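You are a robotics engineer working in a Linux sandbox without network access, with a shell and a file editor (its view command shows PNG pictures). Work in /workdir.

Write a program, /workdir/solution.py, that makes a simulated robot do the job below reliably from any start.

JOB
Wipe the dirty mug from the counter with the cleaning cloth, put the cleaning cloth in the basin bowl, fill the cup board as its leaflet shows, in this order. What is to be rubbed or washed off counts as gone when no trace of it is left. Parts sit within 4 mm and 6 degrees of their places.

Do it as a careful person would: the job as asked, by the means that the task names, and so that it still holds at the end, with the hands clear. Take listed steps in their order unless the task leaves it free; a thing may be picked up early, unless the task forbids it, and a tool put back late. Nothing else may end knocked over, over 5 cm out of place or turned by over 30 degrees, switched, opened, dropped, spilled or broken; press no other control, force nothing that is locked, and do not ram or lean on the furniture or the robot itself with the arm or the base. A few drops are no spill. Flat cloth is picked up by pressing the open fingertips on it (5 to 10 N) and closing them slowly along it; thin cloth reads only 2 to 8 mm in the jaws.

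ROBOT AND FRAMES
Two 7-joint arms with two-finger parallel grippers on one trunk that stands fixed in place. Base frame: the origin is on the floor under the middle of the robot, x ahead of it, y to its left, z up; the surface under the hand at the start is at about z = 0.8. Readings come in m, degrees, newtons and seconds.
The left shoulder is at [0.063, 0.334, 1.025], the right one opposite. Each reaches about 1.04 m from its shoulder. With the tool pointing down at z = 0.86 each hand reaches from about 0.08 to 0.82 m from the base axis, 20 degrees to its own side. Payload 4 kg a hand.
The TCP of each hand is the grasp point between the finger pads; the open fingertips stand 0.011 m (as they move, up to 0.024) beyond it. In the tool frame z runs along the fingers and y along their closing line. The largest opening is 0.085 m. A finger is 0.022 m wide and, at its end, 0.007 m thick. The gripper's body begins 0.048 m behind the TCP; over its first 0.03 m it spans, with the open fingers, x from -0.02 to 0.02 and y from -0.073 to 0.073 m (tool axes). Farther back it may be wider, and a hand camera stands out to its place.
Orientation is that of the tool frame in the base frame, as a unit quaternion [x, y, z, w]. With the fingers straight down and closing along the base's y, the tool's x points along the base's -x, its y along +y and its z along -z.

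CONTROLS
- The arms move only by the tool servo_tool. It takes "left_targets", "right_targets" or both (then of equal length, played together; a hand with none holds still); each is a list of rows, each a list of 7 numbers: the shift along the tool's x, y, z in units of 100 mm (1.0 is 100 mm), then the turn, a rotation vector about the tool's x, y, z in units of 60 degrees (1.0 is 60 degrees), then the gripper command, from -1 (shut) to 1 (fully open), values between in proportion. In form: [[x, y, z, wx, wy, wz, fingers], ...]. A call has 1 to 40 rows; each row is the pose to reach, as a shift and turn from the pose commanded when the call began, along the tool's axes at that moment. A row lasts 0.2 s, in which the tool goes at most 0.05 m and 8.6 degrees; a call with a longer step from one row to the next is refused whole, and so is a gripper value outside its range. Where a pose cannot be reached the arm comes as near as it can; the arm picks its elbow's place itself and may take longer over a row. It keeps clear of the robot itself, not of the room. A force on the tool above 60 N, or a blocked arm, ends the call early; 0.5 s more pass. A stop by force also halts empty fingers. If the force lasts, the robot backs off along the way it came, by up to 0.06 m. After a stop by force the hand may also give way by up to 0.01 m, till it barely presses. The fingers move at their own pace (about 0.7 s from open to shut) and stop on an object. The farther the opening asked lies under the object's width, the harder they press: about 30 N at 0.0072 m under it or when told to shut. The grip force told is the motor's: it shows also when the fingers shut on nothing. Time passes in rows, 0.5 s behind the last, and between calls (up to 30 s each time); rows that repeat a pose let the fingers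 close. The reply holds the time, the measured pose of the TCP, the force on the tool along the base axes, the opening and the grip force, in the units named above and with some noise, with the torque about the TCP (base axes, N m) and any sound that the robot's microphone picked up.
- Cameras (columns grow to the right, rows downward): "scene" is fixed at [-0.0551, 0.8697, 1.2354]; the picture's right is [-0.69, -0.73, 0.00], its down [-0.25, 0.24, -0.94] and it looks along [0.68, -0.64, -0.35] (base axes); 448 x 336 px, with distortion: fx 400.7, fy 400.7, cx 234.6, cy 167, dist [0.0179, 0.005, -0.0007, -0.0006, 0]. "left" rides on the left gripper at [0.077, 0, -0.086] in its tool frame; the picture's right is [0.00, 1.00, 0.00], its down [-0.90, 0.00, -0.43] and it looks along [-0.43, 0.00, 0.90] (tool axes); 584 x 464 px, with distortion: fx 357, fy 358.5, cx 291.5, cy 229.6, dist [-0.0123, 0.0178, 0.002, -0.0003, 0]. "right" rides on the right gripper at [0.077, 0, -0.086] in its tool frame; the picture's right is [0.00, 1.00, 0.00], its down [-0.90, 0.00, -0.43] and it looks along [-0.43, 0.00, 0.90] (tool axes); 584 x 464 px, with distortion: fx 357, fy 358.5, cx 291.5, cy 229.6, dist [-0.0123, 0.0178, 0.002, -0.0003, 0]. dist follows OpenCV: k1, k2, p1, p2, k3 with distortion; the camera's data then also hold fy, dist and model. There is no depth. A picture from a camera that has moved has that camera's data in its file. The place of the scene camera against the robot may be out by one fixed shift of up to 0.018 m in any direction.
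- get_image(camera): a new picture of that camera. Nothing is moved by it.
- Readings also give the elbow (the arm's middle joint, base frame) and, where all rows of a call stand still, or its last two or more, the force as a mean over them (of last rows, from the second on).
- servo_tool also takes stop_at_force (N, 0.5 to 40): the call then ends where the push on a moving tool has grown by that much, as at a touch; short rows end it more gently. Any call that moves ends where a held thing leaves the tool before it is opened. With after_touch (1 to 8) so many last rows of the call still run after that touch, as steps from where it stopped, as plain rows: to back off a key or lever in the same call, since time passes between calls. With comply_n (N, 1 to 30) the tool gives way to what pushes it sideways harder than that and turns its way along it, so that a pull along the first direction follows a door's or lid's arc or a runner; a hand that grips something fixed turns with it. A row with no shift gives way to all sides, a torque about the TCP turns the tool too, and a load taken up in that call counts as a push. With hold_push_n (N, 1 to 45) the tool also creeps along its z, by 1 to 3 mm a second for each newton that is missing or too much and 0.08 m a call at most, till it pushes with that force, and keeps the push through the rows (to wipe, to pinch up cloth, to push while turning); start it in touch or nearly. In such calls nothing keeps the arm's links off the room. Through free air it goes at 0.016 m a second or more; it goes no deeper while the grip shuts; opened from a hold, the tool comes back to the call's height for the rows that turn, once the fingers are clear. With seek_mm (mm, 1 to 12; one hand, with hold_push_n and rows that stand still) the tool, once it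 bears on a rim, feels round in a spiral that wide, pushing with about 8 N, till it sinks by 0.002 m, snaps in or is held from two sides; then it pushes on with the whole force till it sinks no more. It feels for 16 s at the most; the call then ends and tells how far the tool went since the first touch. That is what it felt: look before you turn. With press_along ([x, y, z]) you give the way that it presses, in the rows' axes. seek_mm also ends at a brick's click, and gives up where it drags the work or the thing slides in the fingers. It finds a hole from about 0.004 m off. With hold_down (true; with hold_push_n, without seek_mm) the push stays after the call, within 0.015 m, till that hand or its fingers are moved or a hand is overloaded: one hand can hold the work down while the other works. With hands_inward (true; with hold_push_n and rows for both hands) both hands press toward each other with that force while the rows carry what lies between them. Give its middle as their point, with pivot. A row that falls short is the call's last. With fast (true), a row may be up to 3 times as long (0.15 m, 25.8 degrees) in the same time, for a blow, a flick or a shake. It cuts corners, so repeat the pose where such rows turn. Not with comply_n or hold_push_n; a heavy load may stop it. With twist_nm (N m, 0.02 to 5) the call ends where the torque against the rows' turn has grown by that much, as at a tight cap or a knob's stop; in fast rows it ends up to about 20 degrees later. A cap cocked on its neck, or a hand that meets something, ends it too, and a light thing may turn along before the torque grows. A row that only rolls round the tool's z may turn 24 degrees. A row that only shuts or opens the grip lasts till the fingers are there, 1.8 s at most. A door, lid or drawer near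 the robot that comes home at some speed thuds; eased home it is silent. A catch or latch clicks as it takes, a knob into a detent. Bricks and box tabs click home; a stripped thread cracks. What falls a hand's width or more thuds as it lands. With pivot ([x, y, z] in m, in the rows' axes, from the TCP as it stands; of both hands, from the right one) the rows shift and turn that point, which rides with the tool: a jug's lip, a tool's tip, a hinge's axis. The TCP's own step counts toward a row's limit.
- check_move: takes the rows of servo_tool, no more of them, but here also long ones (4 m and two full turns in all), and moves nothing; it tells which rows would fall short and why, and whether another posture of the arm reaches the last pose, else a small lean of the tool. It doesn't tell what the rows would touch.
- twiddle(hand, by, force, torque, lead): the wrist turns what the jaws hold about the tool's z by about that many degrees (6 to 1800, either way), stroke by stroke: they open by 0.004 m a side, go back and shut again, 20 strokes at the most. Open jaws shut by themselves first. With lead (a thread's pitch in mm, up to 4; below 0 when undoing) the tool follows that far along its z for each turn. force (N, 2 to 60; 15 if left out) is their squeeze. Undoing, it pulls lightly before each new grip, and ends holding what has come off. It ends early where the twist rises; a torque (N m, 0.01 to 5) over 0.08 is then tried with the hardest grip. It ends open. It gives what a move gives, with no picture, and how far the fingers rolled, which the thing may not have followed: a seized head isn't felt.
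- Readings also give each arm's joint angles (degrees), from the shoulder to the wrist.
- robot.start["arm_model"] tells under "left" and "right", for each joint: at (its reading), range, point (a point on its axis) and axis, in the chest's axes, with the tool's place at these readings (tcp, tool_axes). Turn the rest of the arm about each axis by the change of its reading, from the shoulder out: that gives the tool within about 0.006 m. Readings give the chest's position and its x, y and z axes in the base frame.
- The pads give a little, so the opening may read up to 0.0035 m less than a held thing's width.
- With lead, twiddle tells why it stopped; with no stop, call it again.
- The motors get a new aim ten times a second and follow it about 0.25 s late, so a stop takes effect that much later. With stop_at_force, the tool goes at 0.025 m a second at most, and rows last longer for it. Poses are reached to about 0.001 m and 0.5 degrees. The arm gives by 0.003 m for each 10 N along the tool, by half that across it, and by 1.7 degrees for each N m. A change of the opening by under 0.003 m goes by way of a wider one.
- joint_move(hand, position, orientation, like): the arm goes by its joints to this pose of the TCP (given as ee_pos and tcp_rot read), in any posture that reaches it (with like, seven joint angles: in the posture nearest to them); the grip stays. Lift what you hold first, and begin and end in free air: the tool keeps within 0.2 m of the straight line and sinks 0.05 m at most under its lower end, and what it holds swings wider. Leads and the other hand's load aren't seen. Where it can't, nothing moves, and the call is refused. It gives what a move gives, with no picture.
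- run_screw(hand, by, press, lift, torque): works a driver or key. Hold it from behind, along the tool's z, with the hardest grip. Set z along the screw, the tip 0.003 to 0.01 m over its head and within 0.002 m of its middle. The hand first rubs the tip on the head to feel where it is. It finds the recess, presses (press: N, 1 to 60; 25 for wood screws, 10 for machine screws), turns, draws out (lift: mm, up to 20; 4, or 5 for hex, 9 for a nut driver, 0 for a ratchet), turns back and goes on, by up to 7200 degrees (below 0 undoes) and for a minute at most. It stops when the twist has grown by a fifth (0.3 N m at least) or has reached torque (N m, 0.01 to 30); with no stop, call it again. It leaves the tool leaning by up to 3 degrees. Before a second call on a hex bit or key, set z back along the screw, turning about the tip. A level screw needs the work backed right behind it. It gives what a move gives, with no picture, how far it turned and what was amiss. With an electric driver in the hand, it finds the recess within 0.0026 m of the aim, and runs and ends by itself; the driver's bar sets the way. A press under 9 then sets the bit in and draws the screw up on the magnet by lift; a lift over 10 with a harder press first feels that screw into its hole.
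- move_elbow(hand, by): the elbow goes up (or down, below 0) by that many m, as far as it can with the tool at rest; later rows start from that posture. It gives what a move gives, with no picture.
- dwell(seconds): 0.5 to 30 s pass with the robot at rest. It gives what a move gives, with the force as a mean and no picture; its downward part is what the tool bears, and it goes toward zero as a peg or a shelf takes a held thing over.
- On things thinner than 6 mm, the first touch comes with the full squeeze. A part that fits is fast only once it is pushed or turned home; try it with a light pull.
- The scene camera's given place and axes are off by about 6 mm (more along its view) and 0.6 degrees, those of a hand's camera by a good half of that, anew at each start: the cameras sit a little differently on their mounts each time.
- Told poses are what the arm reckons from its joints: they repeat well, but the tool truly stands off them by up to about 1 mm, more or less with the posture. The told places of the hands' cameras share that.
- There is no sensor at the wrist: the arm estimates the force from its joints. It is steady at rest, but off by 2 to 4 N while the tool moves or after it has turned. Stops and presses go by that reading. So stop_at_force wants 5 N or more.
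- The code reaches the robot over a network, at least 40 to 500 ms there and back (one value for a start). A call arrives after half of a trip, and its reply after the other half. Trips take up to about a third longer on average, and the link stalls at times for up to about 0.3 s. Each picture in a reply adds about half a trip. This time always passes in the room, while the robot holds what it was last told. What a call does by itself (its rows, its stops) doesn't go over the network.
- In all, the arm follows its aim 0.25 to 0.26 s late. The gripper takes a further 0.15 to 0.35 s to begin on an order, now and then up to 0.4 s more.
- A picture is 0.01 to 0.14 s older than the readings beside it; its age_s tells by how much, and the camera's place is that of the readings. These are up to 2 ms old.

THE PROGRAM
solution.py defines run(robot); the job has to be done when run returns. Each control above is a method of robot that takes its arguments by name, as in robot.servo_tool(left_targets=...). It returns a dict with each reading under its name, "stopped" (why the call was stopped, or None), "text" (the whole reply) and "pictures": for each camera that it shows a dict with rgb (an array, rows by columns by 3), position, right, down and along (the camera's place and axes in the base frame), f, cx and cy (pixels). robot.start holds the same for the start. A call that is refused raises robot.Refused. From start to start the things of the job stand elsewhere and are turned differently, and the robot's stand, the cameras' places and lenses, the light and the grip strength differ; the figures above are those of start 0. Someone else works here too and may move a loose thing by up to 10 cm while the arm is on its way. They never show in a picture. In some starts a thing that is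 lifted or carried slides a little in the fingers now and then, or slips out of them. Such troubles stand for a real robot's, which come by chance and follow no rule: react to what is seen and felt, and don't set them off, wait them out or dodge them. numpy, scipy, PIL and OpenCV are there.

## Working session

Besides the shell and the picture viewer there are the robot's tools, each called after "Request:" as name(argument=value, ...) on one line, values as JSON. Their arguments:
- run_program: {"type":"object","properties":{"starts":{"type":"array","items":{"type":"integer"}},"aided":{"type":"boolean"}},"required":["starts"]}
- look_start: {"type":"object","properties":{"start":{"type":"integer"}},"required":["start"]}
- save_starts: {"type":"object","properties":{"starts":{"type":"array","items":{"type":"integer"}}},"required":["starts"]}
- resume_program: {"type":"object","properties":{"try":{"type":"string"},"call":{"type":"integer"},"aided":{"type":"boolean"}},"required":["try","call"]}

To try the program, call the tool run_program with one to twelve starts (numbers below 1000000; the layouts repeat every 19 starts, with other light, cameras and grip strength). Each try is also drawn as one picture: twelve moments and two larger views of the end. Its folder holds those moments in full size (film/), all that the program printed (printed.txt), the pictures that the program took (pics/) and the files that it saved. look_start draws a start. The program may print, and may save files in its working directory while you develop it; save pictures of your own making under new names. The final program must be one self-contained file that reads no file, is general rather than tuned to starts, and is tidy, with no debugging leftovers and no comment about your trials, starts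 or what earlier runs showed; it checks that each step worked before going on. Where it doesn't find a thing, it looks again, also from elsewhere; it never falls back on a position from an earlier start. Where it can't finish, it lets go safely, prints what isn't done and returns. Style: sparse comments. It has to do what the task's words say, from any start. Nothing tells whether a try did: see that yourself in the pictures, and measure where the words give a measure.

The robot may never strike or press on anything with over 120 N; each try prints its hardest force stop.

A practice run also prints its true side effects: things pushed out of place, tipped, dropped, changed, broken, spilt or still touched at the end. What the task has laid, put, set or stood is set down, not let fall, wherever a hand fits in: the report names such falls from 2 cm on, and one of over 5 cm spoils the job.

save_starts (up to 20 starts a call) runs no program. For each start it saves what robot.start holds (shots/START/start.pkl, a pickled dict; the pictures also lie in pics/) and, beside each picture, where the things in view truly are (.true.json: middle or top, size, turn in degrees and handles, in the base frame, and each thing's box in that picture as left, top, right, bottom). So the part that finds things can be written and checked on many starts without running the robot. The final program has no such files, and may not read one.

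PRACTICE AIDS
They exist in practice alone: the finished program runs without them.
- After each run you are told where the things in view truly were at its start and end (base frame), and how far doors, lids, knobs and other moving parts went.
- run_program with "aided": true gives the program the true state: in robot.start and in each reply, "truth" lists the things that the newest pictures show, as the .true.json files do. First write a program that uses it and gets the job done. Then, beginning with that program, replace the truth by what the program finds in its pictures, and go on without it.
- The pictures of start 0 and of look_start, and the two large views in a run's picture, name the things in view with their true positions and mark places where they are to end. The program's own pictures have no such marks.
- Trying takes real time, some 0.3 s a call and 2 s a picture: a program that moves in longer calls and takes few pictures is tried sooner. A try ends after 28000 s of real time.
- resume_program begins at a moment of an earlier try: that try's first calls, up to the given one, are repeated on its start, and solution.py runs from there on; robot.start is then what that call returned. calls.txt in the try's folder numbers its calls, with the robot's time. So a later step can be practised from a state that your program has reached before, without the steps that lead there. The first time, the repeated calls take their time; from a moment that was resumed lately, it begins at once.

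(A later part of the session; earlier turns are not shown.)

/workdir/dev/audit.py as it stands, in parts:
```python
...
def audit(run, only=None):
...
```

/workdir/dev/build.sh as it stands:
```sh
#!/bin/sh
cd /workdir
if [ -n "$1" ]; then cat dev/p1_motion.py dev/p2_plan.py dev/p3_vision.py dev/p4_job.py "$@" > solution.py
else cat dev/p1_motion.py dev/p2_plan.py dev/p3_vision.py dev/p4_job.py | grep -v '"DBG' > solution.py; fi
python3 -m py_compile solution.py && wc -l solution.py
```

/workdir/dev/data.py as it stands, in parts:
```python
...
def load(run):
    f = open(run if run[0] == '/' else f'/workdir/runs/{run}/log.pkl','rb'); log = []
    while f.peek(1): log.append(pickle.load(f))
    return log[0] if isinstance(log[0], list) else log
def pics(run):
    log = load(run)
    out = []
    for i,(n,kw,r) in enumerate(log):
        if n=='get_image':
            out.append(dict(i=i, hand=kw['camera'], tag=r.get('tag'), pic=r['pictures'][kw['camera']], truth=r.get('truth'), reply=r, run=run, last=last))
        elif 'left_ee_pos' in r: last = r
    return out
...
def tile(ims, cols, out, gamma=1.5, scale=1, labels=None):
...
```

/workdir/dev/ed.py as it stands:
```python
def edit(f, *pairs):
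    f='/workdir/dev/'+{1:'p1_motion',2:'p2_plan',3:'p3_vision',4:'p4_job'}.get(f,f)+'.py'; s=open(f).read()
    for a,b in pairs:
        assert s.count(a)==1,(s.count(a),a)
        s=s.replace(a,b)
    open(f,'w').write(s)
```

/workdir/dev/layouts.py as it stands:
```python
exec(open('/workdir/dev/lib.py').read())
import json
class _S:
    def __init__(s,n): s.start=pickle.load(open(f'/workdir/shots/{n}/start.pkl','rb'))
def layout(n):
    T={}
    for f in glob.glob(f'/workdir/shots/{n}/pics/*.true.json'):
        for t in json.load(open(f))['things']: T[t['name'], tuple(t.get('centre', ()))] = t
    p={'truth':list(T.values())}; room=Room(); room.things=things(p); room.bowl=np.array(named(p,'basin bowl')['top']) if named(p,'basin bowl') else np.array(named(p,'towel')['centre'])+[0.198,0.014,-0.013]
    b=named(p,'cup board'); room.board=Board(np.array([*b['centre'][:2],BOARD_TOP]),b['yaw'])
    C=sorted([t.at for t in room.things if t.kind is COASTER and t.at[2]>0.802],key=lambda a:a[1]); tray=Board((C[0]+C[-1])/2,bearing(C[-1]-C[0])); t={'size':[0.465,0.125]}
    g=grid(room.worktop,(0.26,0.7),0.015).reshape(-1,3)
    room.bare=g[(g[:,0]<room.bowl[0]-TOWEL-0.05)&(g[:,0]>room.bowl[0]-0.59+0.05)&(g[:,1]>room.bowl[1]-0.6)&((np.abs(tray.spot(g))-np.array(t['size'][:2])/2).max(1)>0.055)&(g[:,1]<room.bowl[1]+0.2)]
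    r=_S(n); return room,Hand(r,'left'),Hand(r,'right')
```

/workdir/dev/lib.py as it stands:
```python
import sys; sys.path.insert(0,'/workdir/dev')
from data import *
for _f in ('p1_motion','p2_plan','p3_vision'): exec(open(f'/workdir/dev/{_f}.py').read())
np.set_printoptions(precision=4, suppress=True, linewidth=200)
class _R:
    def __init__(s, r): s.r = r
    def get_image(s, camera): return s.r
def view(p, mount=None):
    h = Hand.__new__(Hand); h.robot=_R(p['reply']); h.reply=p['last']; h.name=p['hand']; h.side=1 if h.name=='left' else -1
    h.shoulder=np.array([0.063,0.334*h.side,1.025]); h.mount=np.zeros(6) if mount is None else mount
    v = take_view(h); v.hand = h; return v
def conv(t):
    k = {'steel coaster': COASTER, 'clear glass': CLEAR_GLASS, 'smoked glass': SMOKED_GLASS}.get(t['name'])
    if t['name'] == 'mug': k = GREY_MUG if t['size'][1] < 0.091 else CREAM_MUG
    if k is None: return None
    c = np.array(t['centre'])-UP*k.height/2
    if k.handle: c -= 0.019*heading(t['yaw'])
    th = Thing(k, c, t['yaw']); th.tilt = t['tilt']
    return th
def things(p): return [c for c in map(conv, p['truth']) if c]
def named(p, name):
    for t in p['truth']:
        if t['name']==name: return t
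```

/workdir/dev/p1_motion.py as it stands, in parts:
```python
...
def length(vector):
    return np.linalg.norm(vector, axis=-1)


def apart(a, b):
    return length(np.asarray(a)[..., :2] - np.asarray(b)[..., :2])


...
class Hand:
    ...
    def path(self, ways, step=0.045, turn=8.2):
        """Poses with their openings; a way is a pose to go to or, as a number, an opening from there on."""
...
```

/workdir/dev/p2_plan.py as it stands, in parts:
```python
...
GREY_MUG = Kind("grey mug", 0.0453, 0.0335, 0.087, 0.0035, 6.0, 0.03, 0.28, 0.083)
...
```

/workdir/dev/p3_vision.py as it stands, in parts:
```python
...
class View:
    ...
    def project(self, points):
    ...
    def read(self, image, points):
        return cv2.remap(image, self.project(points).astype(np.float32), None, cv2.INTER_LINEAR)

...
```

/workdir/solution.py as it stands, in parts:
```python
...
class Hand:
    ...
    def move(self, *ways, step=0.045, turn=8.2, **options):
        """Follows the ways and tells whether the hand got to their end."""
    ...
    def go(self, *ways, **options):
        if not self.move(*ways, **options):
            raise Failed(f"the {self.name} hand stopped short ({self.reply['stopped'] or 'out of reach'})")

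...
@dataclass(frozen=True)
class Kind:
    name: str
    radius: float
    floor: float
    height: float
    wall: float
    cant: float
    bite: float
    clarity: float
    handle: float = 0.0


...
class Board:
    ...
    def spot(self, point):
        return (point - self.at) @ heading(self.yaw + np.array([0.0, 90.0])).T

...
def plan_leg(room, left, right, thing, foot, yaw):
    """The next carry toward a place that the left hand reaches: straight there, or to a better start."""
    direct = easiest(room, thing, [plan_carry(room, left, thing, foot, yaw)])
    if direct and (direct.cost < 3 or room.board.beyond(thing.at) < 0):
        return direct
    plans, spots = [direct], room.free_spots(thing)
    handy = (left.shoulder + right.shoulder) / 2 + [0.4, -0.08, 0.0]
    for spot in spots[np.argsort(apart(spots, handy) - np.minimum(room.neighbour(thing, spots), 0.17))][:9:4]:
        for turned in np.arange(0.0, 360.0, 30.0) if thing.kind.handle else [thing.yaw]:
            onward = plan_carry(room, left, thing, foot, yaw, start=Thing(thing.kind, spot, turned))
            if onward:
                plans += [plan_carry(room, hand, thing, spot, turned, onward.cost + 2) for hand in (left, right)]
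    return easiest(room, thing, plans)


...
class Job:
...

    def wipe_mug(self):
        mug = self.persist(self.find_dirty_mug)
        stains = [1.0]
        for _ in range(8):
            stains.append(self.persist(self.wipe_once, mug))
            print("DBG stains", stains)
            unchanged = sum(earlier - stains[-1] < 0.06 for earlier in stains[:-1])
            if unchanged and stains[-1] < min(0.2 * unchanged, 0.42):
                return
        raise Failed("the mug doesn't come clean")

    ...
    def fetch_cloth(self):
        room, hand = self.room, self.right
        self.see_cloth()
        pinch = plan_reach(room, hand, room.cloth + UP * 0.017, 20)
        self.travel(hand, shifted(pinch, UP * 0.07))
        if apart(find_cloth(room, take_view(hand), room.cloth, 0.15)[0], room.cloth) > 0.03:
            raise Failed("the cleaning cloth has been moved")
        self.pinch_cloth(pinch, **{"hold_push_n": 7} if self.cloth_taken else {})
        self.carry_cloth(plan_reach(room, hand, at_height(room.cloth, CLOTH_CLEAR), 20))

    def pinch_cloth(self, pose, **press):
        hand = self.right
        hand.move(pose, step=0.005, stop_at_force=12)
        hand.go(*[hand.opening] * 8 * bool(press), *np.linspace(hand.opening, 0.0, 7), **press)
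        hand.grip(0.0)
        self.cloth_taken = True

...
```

```bash
cd /workdir; for r in runs/016_*; do echo "== $r"; grep -E "^(Trouble|Giving|Done|Traceback|peak)" $r/printed.txt | cut -c1-150; grep "DBG stains" $r/printed.txt | tail -1; done; python3 dev/audit.py - runs/016_* 2>&1 | cut -c1-220 | head -60
```

```text
== runs/016_start2
Trouble: the grey mug has been moved
Done.
peak MB 283 cpu 112
DBG stains [1.0, 0.13309129, 0.11994776]
== runs/016_start40
Done.
peak MB 283 cpu 93
DBG stains [1.0, 0.1756318, 0.16988312]
== runs/016_start42
Trouble: the clear glass slipped from the fingers
Done.
peak MB 284 cpu 107
DBG stains [1.0, -0.02027311, -0.058587614]
== runs/016_start45
Done.
peak MB 276 cpu 95
DBG stains [1.0, 0.10775574, 0.11668745]
== runs/016_start47
Done.
peak MB 288 cpu 89
DBG stains [1.0, 0.15000929, 0.14269017]
== runs/016_start48
Trouble: the grey mug has been moved
Done.
peak MB 278 cpu 100
DBG stains [1.0, 0.00479513, -0.0022293213]
== runs/016_start50
Done.
peak MB 281 cpu 86
DBG stains [1.0, -0.012913754, -0.013418703]
== runs/016_start52
Done.
peak MB 277 cpu 99
DBG stains [1.0, 0.19514774, 0.20492356, 0.19591618]
== runs/016_start55
Trouble: the coaster slipped from the fingers
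Done.
peak MB 276 cpu 105
DBG stains [1.0, 0.0530073, -0.03269206, -0.029592883]
== runs/016_start57
Done.
peak MB 274 cpu 92
DBG stains [1.0, 0.035081986, 0.060383186]
== runs/016_start60
Done.
peak MB 272 cpu 97
DBG stains [1.0, 0.10452208, 0.10270096]
== runs/016_start63
Done.
peak MB 286 cpu 101
DBG stains [1.0, -0.0076061175, 8.15588e-05]
Traceback (most recent call last):
  File "/workdir/dev/audit.py", line 28, in <module>
    for r in sys.argv[2:]: audit(r, sys.argv[1] if sys.argv[1] != '-' else None)
                           ~~~~~^^^^^^^^^^^^^^^^^^^^^^^^^^^^^^^^^^^^^^^^^^^^^^^^
  File "/workdir/dev/audit.py", line 5, in audit
    P = {p['i']: p for p in pics(run)}; last=None; out=[]
                            ~~~~^^^^^
  File "/workdir/dev/data.py", line 8, in pics
    log = load(run)
  File "/workdir/dev/data.py", line 4, in load
    f = open(run if run[0] == '/' else f'/workdir/runs/{run}/log.pkl','rb'); log = []
FileNotFoundError: [Errno 2] No such file or directory: '/workdir/runs/runs/016_start2/log.pkl'
```

View /workdir/runs/016_start2/film.png

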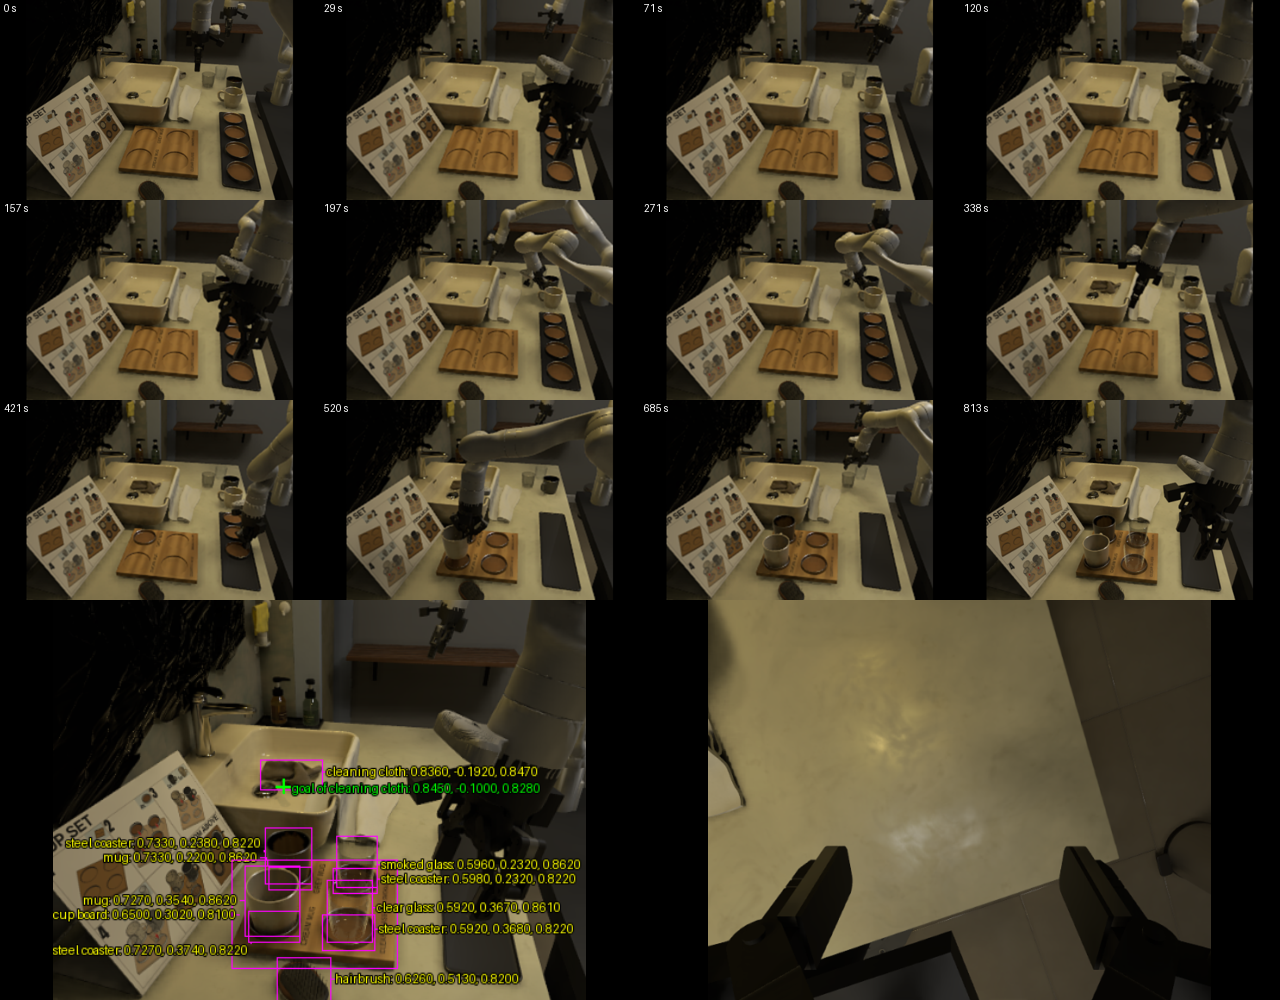

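```bash
cd /workdir && python3 dev/audit.py - $(cd runs; ls -d 016_*) 2>&1 | cut -c1-200 | head -70; python3 - <<'EOF'
import json,glob
for f in glob.glob('/workdir/shots/2/pics/*scene*.true.json'):
    d=json.load(open(f))
    print([k for k in d])
    for t in d['things']:
        if any(w in t['name'] for w in ('basin','cloth','tap','plug')): print(t)
EOF
```

```text
Traceback (most recent call last):
  File "/workdir/dev/audit.py", line 28, in <module>
    for r in sys.argv[2:]: audit(r, sys.argv[1] if sys.argv[1] != '-' else None)
                           ~~~~~^^^^^^^^^^^^^^^^^^^^^^^^^^^^^^^^^^^^^^^^^^^^^^^^
  File "/workdir/dev/audit.py", line 18, in audit
    if T: t=min(T,key=lambda t: apart(t.at, last['last']['left_ee_pos'])); out[-1] += f" heldtilt {t.tilt} ev {float(line.split()[-1]):.0f}"
                                                                                                               ~~~~~^^^^^^^^^^^^^^^^^^
ValueError: could not convert string to float: '16.060153198679906)'
['time_s', 'things']
{'name': 'cleaning cloth', 'centre': [0.735, -0.482, 0.815], 'corners': [[0.808, -0.414, 0.817], [0.649, -0.438, 0.804], [0.633, -0.507, 0.813], [0.808, -0.551, 0.805]], 'top_z': 0.843, 'own_corners': [[0.678, -0.474, 0.822], [0.762, -0.496, 0.834], [0.795, -0.413, 0.804], [0.715, -0.407, 0.813]], 'lies_open': 0.41, 'box': [256, 119, 269, 133]}
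{'name': 'basin bowl', 'top': [0.845, -0.1, 0.828], 'size': [0.36, 0.15], 'yaw': -90.0}
{'name': 'pop-up plug', 'centre': [0.89, -0.1, 0.839], 'handles': [[0.89, -0.1, 0.844]], 'moves': 'slides', 'axis': [0.0, 0.0, -1.0], 'now': -0.0, 'shut_open': [0.0, 0.011], 'box': [167, 154, 188, 164]}
```

```bash
cd /workdir && cat dev/lib.py dev/data.py; python3 dev/slides.py $(cd runs; ls -d 016_*) 2>&1 | cut -c1-200 | head -30
```

```text
import sys; sys.path.insert(0,'/workdir/dev')
from data import *
for _f in ('p1_motion','p2_plan','p3_vision'): exec(open(f'/workdir/dev/{_f}.py').read())
np.set_printoptions(precision=4, suppress=True, linewidth=200)
class _R:
    def __init__(s, r): s.r = r
    def get_image(s, camera): return s.r
def view(p, mount=None):
    h = Hand.__new__(Hand); h.robot=_R(p['reply']); h.reply=p['last']; h.name=p['hand']; h.side=1 if h.name=='left' else -1
    h.shoulder=np.array([0.063,0.334*h.side,1.025]); h.mount=np.zeros(6) if mount is None else mount
    v = take_view(h); v.hand = h; return v
def conv(t):
    k = {'steel coaster': COASTER, 'clear glass': CLEAR_GLASS, 'smoked glass': SMOKED_GLASS}.get(t['name'])
    if t['name'] == 'mug': k = GREY_MUG if t['size'][1] < 0.091 else CREAM_MUG
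    if k is None: return None
    c = np.array(t['centre'])-UP*k.height/2
    if k.handle: c -= 0.019*heading(t['yaw'])
    th = Thing(k, c, t['yaw']); th.tilt = t['tilt']
    return th
def things(p): return [c for c in map(conv, p['truth']) if c]
def named(p, name):
    for t in p['truth']:
        if t['name']==name: return t
import pickle, glob, numpy as np, sys
sys.path.insert(0,'/workdir/dev')
def load(run):
    f = open(run if run[0] == '/' else f'/workdir/runs/{run}/log.pkl','rb'); log = []
    while f.peek(1): log.append(pickle.load(f))
    return log[0] if isinstance(log[0], list) else log
def pics(run):
    log = load(run)
    out = []
    for i,(n,kw,r) in enumerate(log):
        if n=='get_image':
            out.append(dict(i=i, hand=kw['camera'], tag=r.get('tag'), pic=r['pictures'][kw['camera']], truth=r.get('truth'), reply=r, run=run, last=last))
        elif 'left_ee_pos' in r: last = r
    return out
R9 = [f'009_start{s}' for s in (1,3,4,9,13,14,6,7)]
def tile(ims, cols, out, gamma=1.5, scale=1, labels=None):
    import cv2
    ims = [np.dstack([m]*3) if m.ndim==2 else m for m in ims]
    ims = [(255*(np.clip(m,0,255)/255)**(1/gamma)).astype('uint8') for m in ims]
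    if scale!=1: ims=[cv2.resize(m,None,fx=scale,fy=scale,interpolation=cv2.INTER_AREA if scale<1 else cv2.INTER_CUBIC) for m in ims]
    h=max(m.shape[0] for m in ims); w=max(m.shape[1] for m in ims)
    W=np.zeros((h*((len(ims)+cols-1)//cols), w*min(cols,len(ims)),3),'uint8')
    for k,m in enumerate(ims):
        m=np.ascontiguousarray(m)
        if labels: cv2.putText(m,str(labels[k]),(3,12),cv2.FONT_HERSHEY_SIMPLEX,0.4,(0,255,255),1)
        W[k//cols*h:k//cols*h+m.shape[0], k%cols*w:k%cols*w+m.shape[1]]=m
    cv2.imwrite(out,W[...,::-1])
R10 = [f'010_start{s}' for s in (19,21,24,27,29,30,31,34,16,36,37,33)]
016_start42 cream mug #188 s dt13.7 d[ 1  0 -9] tilt1 gap0.0045 f28.4 | #189 s dt15.9 d[ 1 -1 -8] tilt0 gap0.0045 f28.7
016_start42 clear glass #280 s dt8.0 d[  2 -39 -48] tilt0 gap0.0504 f0.2 | #281 s dt9.4 d[  3 -39 -94] tilt0 gap0.0504 f0.1
016_start55 coaster #155 s dt8.5 d[-42 -19 -44] tilt0 gap0.05 f0.1 | #156 s dt9.7 d[-41 -18 -87] tilt0 gap0.05 f0.1
```

```bash
cd /workdir && sed -i 's/float(line.split()\[-1\]):.0f/float(line.split()[-1].strip(chr(41))):.0f/' dev/audit.py && python3 dev/audit.py - 016_start42 016_start57 2>&1 | cut -c1-200 | head -40; cat > /tmp/cl.py <<'EOF'
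exec(open('/workdir/dev/lib.py').read())
import os
ims=[];labs=[]
for r in sorted(glob.glob('/workdir/runs/016_*')):
    r=os.path.basename(r); P=[p for p in pics(r) if 'stow_cloth' in p['tag']]; p=P[-1]
    c=named(p,'cleaning cloth'); b=np.array(named(p,'basin bowl')['top']); C=np.array(c['corners'])-b
    log=load(r); low=[x[2] for x in log if 'stow_cloth' in x[2].get('tag','') and x[0]=='servo_tool']; low=min(low,key=lambda x:x['right_ee_pos'][2])
    e=Rotation.from_matrix(Rotation.from_quat(low['right_tcp_rot']).as_matrix()*[1,-1,-1]).as_euler('ZXY',degrees=True)
    print(r,(np.array(c['centre'])-b).round(3),C[:,:2].min(0),C[:,:2].max(0),c['top_z'],'low',np.array(low['right_ee_pos'])-b,e.round(),low['right_wrist_force'])
    v=view(p); im=v.rgb.copy().astype(np.uint8)
    cv2.polylines(im,[v.project(b+np.array([[.075,.18,0],[.075,-.18,0],[-.075,-.18,0],[-.075,.18,0]])).astype(np.int32)],True,(0,255,0),1)
    ims.append(im); labs.append(r)
tile(ims,4,'/tmp/cl.png',scale=0.6,labels=labs)
EOF
python3 /tmp/cl.py
```

```text
== 016_start42
grey mug     r yaw  -88>  92 t 0 c 6.0 esterr [ 1.5 -0.9] tilt0 0
coaster      l yaw   15>  30 t 8 c-0.0 esterr [0.5 1.2] tilt0 0 heldtilt 0 ev 23 | #132 seen [-0.6 -0.4] true [-0.3  0.7] z 0.8135 tilt 0
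coaster      l yaw  -82> -82 t 0 c 0.0 esterr [ 1.5 -0.5] tilt0 0 heldtilt 1 ev 17 | #147 seen [-0.3  0.6] true [-0.6  1.8] z 0.8135 tilt 0
coaster      l yaw  -30> -30 t 0 c-0.0 esterr [1. 0.] tilt0 0 heldtilt 0 ev 18 | #162 seen [-0.8  0.3] true [-1.4  1.4] z 0.8135 tilt 0
coaster      l yaw  -38> -38 t 0 c-0.0 esterr [0.5 0.3] tilt0 0 heldtilt 1 ev 13 | #177 seen [ 1.  -0.1] true [0.3 0.5] z 0.8135 tilt 0
cream mug    l yaw   42>  69 t 0 c-6.4 esterr [ 0.8 -0.7] tilt0 0 heldtilt 1 ev 25 | #193 seen [2.9 2.1] true [0.7 0.7] z 0.8180 tilt 0
cream mug    l yaw  -78> -81 t 0 c 6.4 esterr [0.6 2.1] tilt0 0 heldtilt 1 ev 11 | #207 seen [ 0.4 -0.1] true [-2.6 -0.2] z 0.8180 tilt 0
grey mug     r yaw  -50>  15 t 0 c-6.0 esterr [1.2 3.4] tilt0 0
grey mug     l yaw  -46>  77 t 0 c-6.0 esterr [-0.5  0.5] tilt0 0 heldtilt 1 ev 13 | #238 seen [-1.9  0.4] true [-1.6  1.7] z 0.8185 tilt 0
smoked glass r yaw  -15> -15 t 0 c-4.5 esterr [1.2 1. ] tilt0 0
smoked glass l yaw  -38> -38 t 0 c-4.5 esterr [1. 0.] tilt0 0 heldtilt 0 ev 10 | #269 seen [1.8 1. ] true [1.6 1.4] z 0.8185 tilt 0
clear glass  r yaw  -38> -38 t 0 c-5.4 esterr [2.  1.3] tilt0 0
clear glass  r yaw  -22> -22 t 0 c-5.4 esterr [1.2 0.3] tilt0 0
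clear glass  l yaw  -37> -37 t 0 c-5.4 esterr [0.5 0.5] tilt0 0 heldtilt 1 ev 9 | #329 seen [0.1 0.8] true [0.3 1.5] z 0.8185 tilt 0
cream mug    recheck | #331 seen [-3.2 -0.4] true [-2.6 -0.2] z 0.8180 tilt 0
cream mug    l yaw  -50> -51 t 8 c 6.4 esterr [0.7 1.2] tilt0 0 heldtilt 1 ev 9 | #345 seen [-0.2 -0.2] true [0.7 0.8] z 0.8180 tilt 0
grey mug     recheck | #347 seen [-1.7  1. ] true [-1.6  1.7] z 0.8185 tilt 0
smoked glass recheck | #349 seen [1.9 1.2] true [1.6 1.4] z 0.8185 tilt 0
== 016_start57
grey mug     r yaw  -66> 108 t 0 c 6.0 esterr [-0.6 -0.8] tilt0 0
grey mug     l yaw  -66> -65 t 0 c-6.0 esterr [0.2 1.9] tilt0 0
coaster      l yaw   22>  22 t 0 c-0.0 esterr [-1.  -0.5] tilt0 0 heldtilt 0 ev 10 | #159 seen [ 0.3 -0.4] true [-1.2  0.9] z 0.8135 tilt 0
coaster      l yaw   30>  30 t 0 c-0.0 esterr [ 0.  -0.5] tilt0 0 heldtilt 0 ev 8 | #174 seen [-0.6 -0.2] true [ 0.2 -0.1] z 0.8135 tilt 0
coaster      l yaw  -15> -15 t 0 c-0.0 esterr [-0.5  0.5] tilt0 0 heldtilt 0 ev 8 | #189 seen [-0.6  0.8] true [-1.2  0.5] z 0.8135 tilt 0
coaster      l yaw  -38> -38 t 0 c-0.0 esterr [-1.  -0.2] tilt0 0 heldtilt 0 ev 10 | #204 seen [-1.   0.1] true [-0.8 -0.5] z 0.8135 tilt 0
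cream mug    l yaw  -48>  44 t 0 c-6.4 esterr [-1.3 -0. ] tilt0 0 heldtilt 0 ev 18 | #220 seen [-1.3  0.8] true [-1.5 -0.1] z 0.8180 tilt 0
grey mug     l yaw  -96>  89 t 0 c-6.0 esterr [-0.7  2.1] tilt0 0 heldtilt 1 ev 10 | #237 seen [-2.8 -0.2] true [-2.5  0.9] z 0.8185 tilt 0
grey mug     l yaw  -46> -46 t 0 c 6.0 esterr [-0.5 -0.8] tilt0 0 heldtilt 1 ev 14 | #251 seen [-1.1 -0.1] true [-1.1  0.9] z 0.8185 tilt 0
clear glass  l yaw   22>  22 t 0 c-5.4 esterr [-1.5  0.5] tilt0 0 heldtilt 0 ev 8 | #268 seen [-0.4 -1. ] true [-1.2  0.5] z 0.8185 tilt 0
smoked glass l yaw  -38> -52 t27 c-4.5 esterr [0.  0.8] tilt0 0 heldtilt 2 ev 6 | #284 seen [-1.9  4.8] true [-1.8  4.5] z 0.8185 tilt 0
smoked glass l yaw    0>   0 t 0 c 4.5 esterr [-0.5 -0.6] tilt0 0 heldtilt 0 ev 8 | #298 seen [-1.2 -0.8] true [-0.8 -1.5] z 0.8185 tilt 0
cream mug    recheck | #300 seen [-1.1  1.6] true [-1.5 -0.1] z 0.8180 tilt 0
grey mug     recheck | #302 seen [-1.  -0.3] true [-1.1  0.9] z 0.8185 tilt 0
clear glass  recheck | #304 seen [-0.7 -0.5] true [-1.2  0.5] z 0.8185 tilt 0
016_start2 [-0.009 -0.092  0.019] [-0.085 -0.15 ] [ 0.076 -0.036] 0.882 low [-0.0121 -0.087   0.0488] [  0.   0. -25.] [0.2, -3.1, -0.2]
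016_start40 [-0.006 -0.075  0.018] [-0.086 -0.172] [ 0.096 -0.018] 0.879 low [-0.0119 -0.0867  0.0498] [ -0.   0. -25.] [-0.4, 0.0, 0.5]
016_start42 [ 0.    -0.1    0.018] [-0.076 -0.135] [ 0.097 -0.053] 0.881 low [-0.0116 -0.0865  0.0491] [  0.  -0. -35.] [-0.1, 2.8, 1.2]
016_start45 [ 0.01  -0.082  0.018] [-0.057 -0.181] [ 0.088 -0.032] 0.887 low [-0.0123 -0.0853  0.0495] [  0.  -0. -45.] [1.4, 0.9, -0.1]
016_start47 [-0.003 -0.092  0.018] [-0.101 -0.19 ] [ 0.083 -0.034] 0.877 low [-0.0103 -0.0901  0.0501] [ -0.  -0. -35.] [0.0, 1.6, -0.1]
016_start48 [-0.003 -0.068  0.02 ] [-0.092 -0.127] [ 0.109 -0.005] 0.876 low [-0.0123 -0.0872  0.05  ] [ -0.   0. -25.] [-0.7, -3.6, 0.1]
016_start50 [-0.005 -0.069  0.02 ] [-0.079 -0.141] [ 0.097 -0.005] 0.883 low [-0.013  -0.0874  0.0495] [ -0.   0. -30.] [0.7, 0.3, -1.4]
016_start52 [ 0.002 -0.092  0.019] [-0.076 -0.147] [ 0.095 -0.044] 0.887 low [-0.0126 -0.0862  0.0498] [ -0.   0. -30.] [-1.6, 0.5, -0.2]
016_start55 [-0.001 -0.105  0.019] [-0.067 -0.153] [ 0.081 -0.033] 0.889 low [-0.0108 -0.0855  0.0497] [ -0.   0. -30.] [2.7, -0.5, -0.3]
016_start57 [-0.007 -0.085  0.018] [-0.075 -0.156] [ 0.114 -0.036] 0.879 low [-0.0132 -0.0861  0.05  ] [  0.   0. -30.] [0.2, -0.5, -0.7]
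016_start60 [-0.007 -0.063  0.022] [-0.082 -0.128] [0.084 0.006] 0.885 low [-0.0119 -0.0879  0.0502] [  0.  -0. -25.] [-0.7, -0.5, 1.5]
016_start63 [ 0.    -0.086  0.018] [-0.071 -0.135] [ 0.095 -0.025] 0.895 low [-0.0116 -0.0881  0.0493] [  0.   0. -35.] [-1.8, -0.5, -0.1]
```

View /tmp/cl.png

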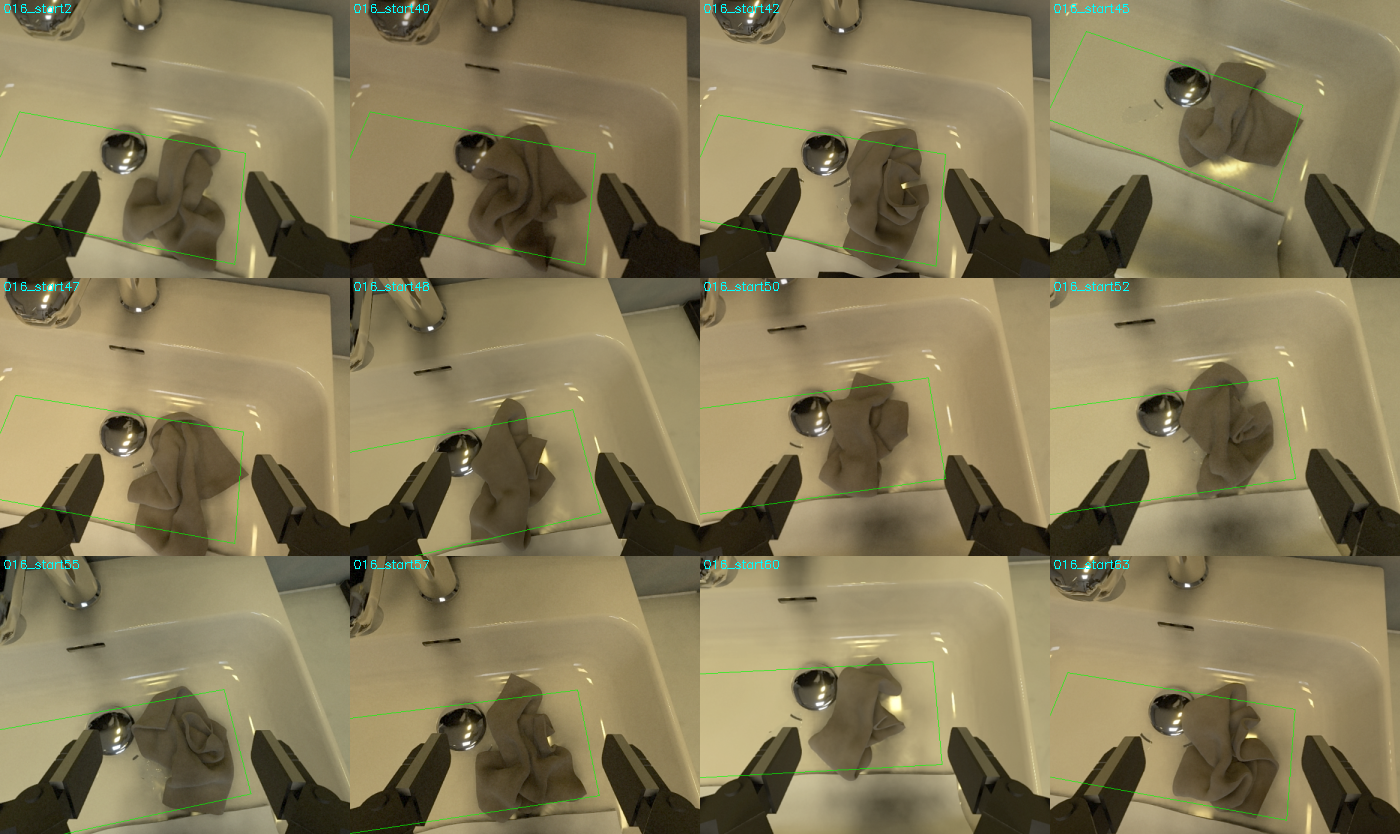

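```bash
cd /workdir && cat > /tmp/mg.py <<'EOF'
exec(open('/workdir/dev/lib.py').read())
import os
ims=[];labs=[]
def crop(p,m):
    v=view(p); c=v.project(m.top); r=int(1.25*v.picture['f']*m.kind.radius/length(v.lens-m.top))
    im=cv2.getRectSubPix(v.rgb,(2*r,2*r),tuple(map(float,c))); w=np.percentile(v.rgb,75,axis=(0,1))
    return cv2.resize(im,(230,230),interpolation=cv2.INTER_CUBIC)*1.5
for r in sys.argv[1:]:
    P=pics(r); L=[]
    for p in P:
        m=[t for t in things(p) if t.kind is GREY_MUG]
        if m and p['tag'].endswith('locate') and apart(p['pic']['position'],m[0].at)<0.05 and p['pic']['position'][2]<1.1: L.append((p,m[0]))
    w=[x for x in L if x[0]['tag']=='wipe_once/locate']
    for (p,m),l in ((L[0],'before'),(w[-1],'wiped'),(L[-1],'end')):
        ims.append(crop(p,m)); labs.append(r[4:]+' '+l)
tile(ims,6,'/tmp/mg.png',gamma=1.8,labels=labs)
EOF
python3 /tmp/mg.py $(cd runs; ls -d 016_*)
```

```text
(no output)
```

View /tmp/mg.png

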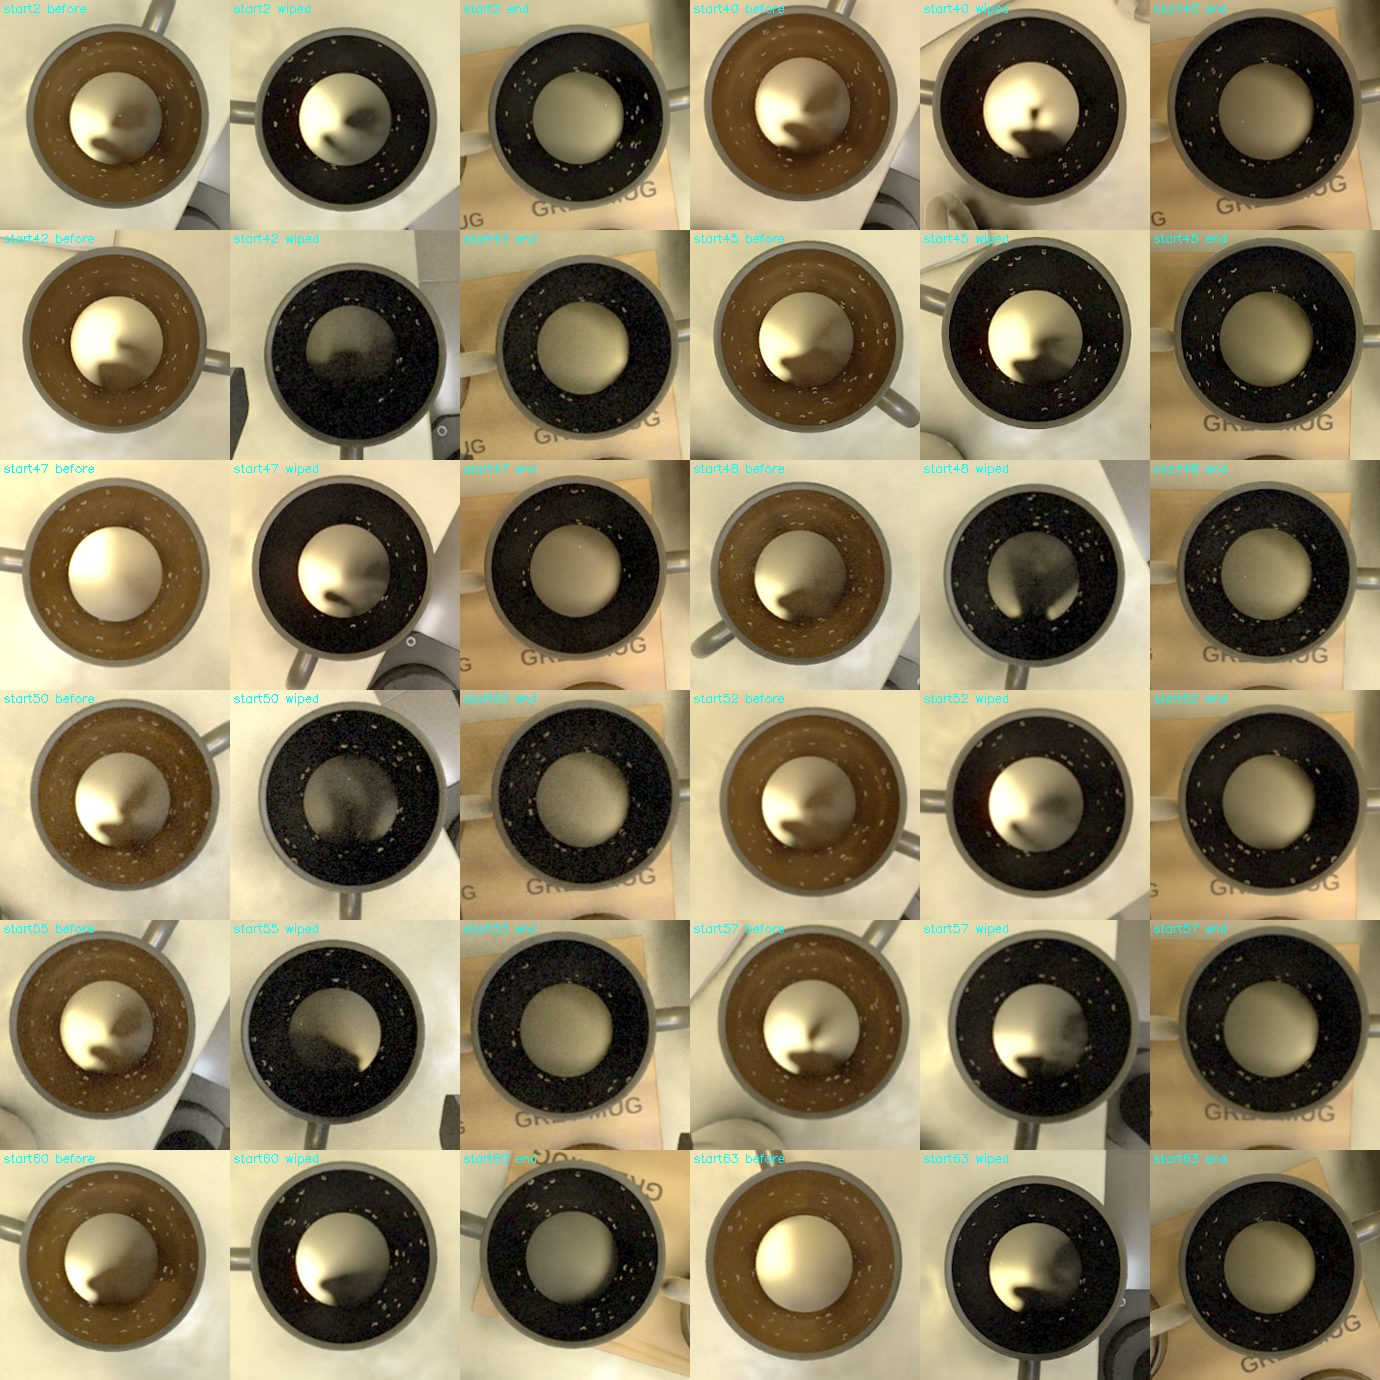

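```bash
cd /workdir && python3 dev/audit.py - $(cd runs; ls -d 014_* 015_* 016_*) > /tmp/audit.txt 2>&1; python3 - <<'EOF'
import re,numpy as np,collections
err=collections.defaultdict(list); final={}; run=None
for l in open('/tmp/audit.txt'):
    if l.startswith('=='): run=l.split()[1]; continue
    k=l[:12].strip()
    for m in re.finditer(r'#(\d+) seen \[(.*?)\] true \[(.*?)\] z (\S+) tilt (\d+)',l):
        s,t=[np.array(x.split(),float) for x in m.groups()[1:3]]
        if np.hypot(*t)<8 and int(m[5])<2: err[k].append((np.hypot(*(s-t)),run,m[1],*(s-t).round(1)))
        if k!='coaster': final[run,k]=np.hypot(*t)
for k,v in err.items():
    e=np.array([x[0] for x in v]); print(k,len(e),np.percentile(e,[50,90,99]).round(1),np.mean([x[3:] for x in v],0).round(1),[(x[1],x[2],float(x[3]),float(x[4])) for x in sorted(v)[-5:]])
f=sorted((round(float(v),1),k) for k,v in final.items()); print(len(f),np.percentile([x[0] for x in f],[50,90]),f[-12:])
EOF
```

```text
coaster 140 [0.9 1.5 2. ] [-0.2 -0.4] [('015_start51', '145', -0.3, -1.8), ('016_start50', '130', -1.5, -1.1), ('016_start55', '146', -1.8, -0.6), ('016_start57', '159', 1.5, -1.3), ('016_start45', '152', 1.1, -1.7)]
cream mug 93 [1.2 2.2 2.8] [-0.7  0.3] [('014_start33', '289', -1.5, 2.2), ('015_start18', '309', -1.9, 1.9), ('014_start10', '190', -1.7, 2.2), ('015_start51', '193', -1.1, 2.6), ('016_start42', '207', 3.0, 0.1)]
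grey mug 82 [1.2 1.7 2.2] [ 0.  -0.9] [('015_start8', '362', -0.8, -1.8), ('016_start55', '343', -1.3, -1.5), ('014_start8', '221', -0.2, -2.0), ('015_start8', '226', -1.0, -1.9), ('016_start55', '277', -1.7, -1.6)]
smoked glass 73 [0.7 1.3 1.7] [-0.4 -0.1] [('014_start28', '272', -1.3, -0.4), ('016_start55', '339', -1.5, 0.0), ('016_start2', '306', -1.5, 0.4), ('016_start2', '320', -1.3, 1.0), ('016_start2', '357', -1.3, 1.1)]
clear glass 51 [0.8 1.3 2.3] [-0.2 -0.3] [('015_start8', '332', -0.7, -1.2), ('016_start57', '268', 0.8, -1.5), ('014_start12', '253', -1.4, -1.1), ('015_start38', '209', -0.9, -1.7), ('016_start52', '291', -1.2, -2.3)]
137 [1.4  2.34] [(2.5, ('015_start44', 'grey mug')), (2.5, ('016_start52', 'grey mug')), (2.5, ('016_start55', 'cream mug')), (2.5, ('016_start55', 'grey mug')), (2.6, ('015_start168', 'grey mug')), (2.6, ('016_start45', 'clear glass')), (2.8, ('014_start4', 'cream mug')), (2.8, ('015_start8', 'grey mug')), (2.8, ('016_start45', 'grey mug')), (3.0, ('015_start39', 'grey mug')), (3.2, ('014_start10', 'grey mug')), (3.3, ('014_start21', 'grey mug'))]
```

```bash
cd /workdir && mkdir -p /tmp/bak016 && cp dev/p?_*.py /tmp/bak016/ && python3 - <<'EOF'
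exec(open('/workdir/dev/ed.py').read())
edit(4,
('''        self.pinch_cloth(pinch, **{"hold_push_n": 7} if self.cloth_taken else {})
''','''        self.pinch_cloth(pinch, flat=self.cloth_taken)
'''),
('''    def pinch_cloth(self, pose, **press):
        hand = self.right
        hand.move(pose, step=0.005, stop_at_force=12)
        hand.go(*[hand.opening] * 8 * bool(press), *np.linspace(hand.opening, 0.0, 7), **press)
''','''    def pinch_cloth(self, pose, flat=False):
        hand, closing = self.right, np.linspace(self.right.opening, 0.0, 7)
        hand.move(pose, step=0.005, stop_at_force=12)
        if flat:
            hand.go(*[hand.opening] * 8, *closing, hold_push_n=7)
        else:
            hand.go(*closing)
'''),
('''    def wipe_mug(self):
''','''    def wipe_mug(self):
        """Goes on till the mug looks clean and a further round has changed nothing."""
'''))
edit(2,
('''class Kind:
    name: str
''','''class Kind:
    """A vessel's measures, how deep its rim is pinched (bite) and how well it has to show (clarity)."""

    name: str
'''),
('''straight there, or to a better start."""''','''straight there, or to a handier spot."""'''))
EOF
dev/build.sh && grep -n -i -E "dbg|print\(|open\(|truth|#" solution.py; awk 'length>120' solution.py; python3 - <<'EOF'
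import ast,collections
src=open('/workdir/solution.py').read(); tree=ast.parse(src)
names=collections.Counter(n.id for n in ast.walk(tree) if isinstance(n,ast.Name) and isinstance(n.ctx,ast.Load))
attrs=collections.Counter(n.attr for n in ast.walk(tree) if isinstance(n,ast.Attribute) and isinstance(n.ctx,ast.Load))
for n in ast.walk(tree):
    if isinstance(n,(ast.FunctionDef,ast.ClassDef)) and not names[n.name] and not attrs[n.name]: print('unused def',n.name)
    if isinstance(n,ast.Attribute) and isinstance(n.ctx,ast.Store) and not attrs[n.attr]: print('unused attr',n.attr)
    if isinstance(n,(ast.Import,ast.ImportFrom)):
        for a in n.names:
            if not names[a.asname or a.name]: print('unused import',a.name)
    if isinstance(n,ast.FunctionDef):
        st={m.id for m in ast.walk(n) if isinstance(m,ast.Name) and isinstance(m.ctx,ast.Store)}|{a.arg for a in n.args.args}
        ld={m.id for m in ast.walk(n) if isinstance(m,ast.Name) and isinstance(m.ctx,ast.Load)}
        if st-ld-{'_'}: print('unused local',n.name,st-ld-{'_'})
for n in tree.body:
    if isinstance(n,ast.Assign):
        for m in ast.walk(n.targets[0]):
            if isinstance(m,ast.Name) and not names[m.id]: print('unused const',m.id)
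EOF
ls runs/016_start2; df -h /workdir | tail -1; du -sh runs
```

```text
1319 solution.py
218:MUGS, GLASSES = (GREY_MUG, CREAM_MUG), (SMOKED_GLASS, CLEAR_GLASS)  # the darker one first
231:# Balls in the tool frame, as x, y, z and radius.
244:    sunk: float = None  # the bearing of its low side, if it stands askew
387:            if kind is not COASTER:  # a cup that comes loose ahead of the fingers is pushed over by them
915:                print("Trouble:", trouble)
1314:            print(f"Giving up, as {trouble}. Not done: {'; '.join(list(steps)[done:])}.")
1319:    print("Done.")
unused def run
unused def __init__
unused def __init__
unused def __init__
unused def __init__
unused const LENS_TILT
calls.txt
film
film.png
log.pkl
pics
printed.txt
solution.py
/dev/vda        252G  8.7G   73G  11% /
6.1G	runs
```

```bash
cd /workdir; (python3 dev/fake.py 7:slip20,clear > /tmp/f1.txt 2>&1 &  python3 dev/fake.py 14:board,slip4,late > /tmp/f2.txt 2>&1; wait); cut -c1-200 /tmp/f1.txt /tmp/f2.txt | grep -v released
```

```text
===== 7:slip20,clear
!!!! TROUBLE slip20
Trouble: the coaster slipped from the fingers
!!!! TROUBLE clear
Trouble: the fingers missed the clear glass
Done.
END time 661 dirt 0 cloth True board 0.046 off [np.float64(0.7), np.float64(1.1), np.float64(0.3), np.float64(0.5), np.float64(1.3), np.float64(0.5), np.float64(0.6), np.float64(0.4)] left over []
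===== 14:board,slip4,late
!!!! TROUBLE board
!!!! TROUBLE slip4
Trouble: the cleaning cloth is not in the fingers
!!!! TROUBLE late
Trouble: a mug is not to be seen
Trouble: a mug is not to be seen
Trouble: a mug is not to be seen
Trouble: a mug is not to be seen
Giving up, as a mug is not to be seen. Not done: fill the cup board; take the hands clear.
END time 699 dirt 0 cloth True board 0.121 off [np.float64(689.4), np.float64(1.2), np.float64(0.2), np.float64(0.3), np.float64(1.4), np.float64(860.5), np.float64(0.6), np.float64(723.7)] left over 
```

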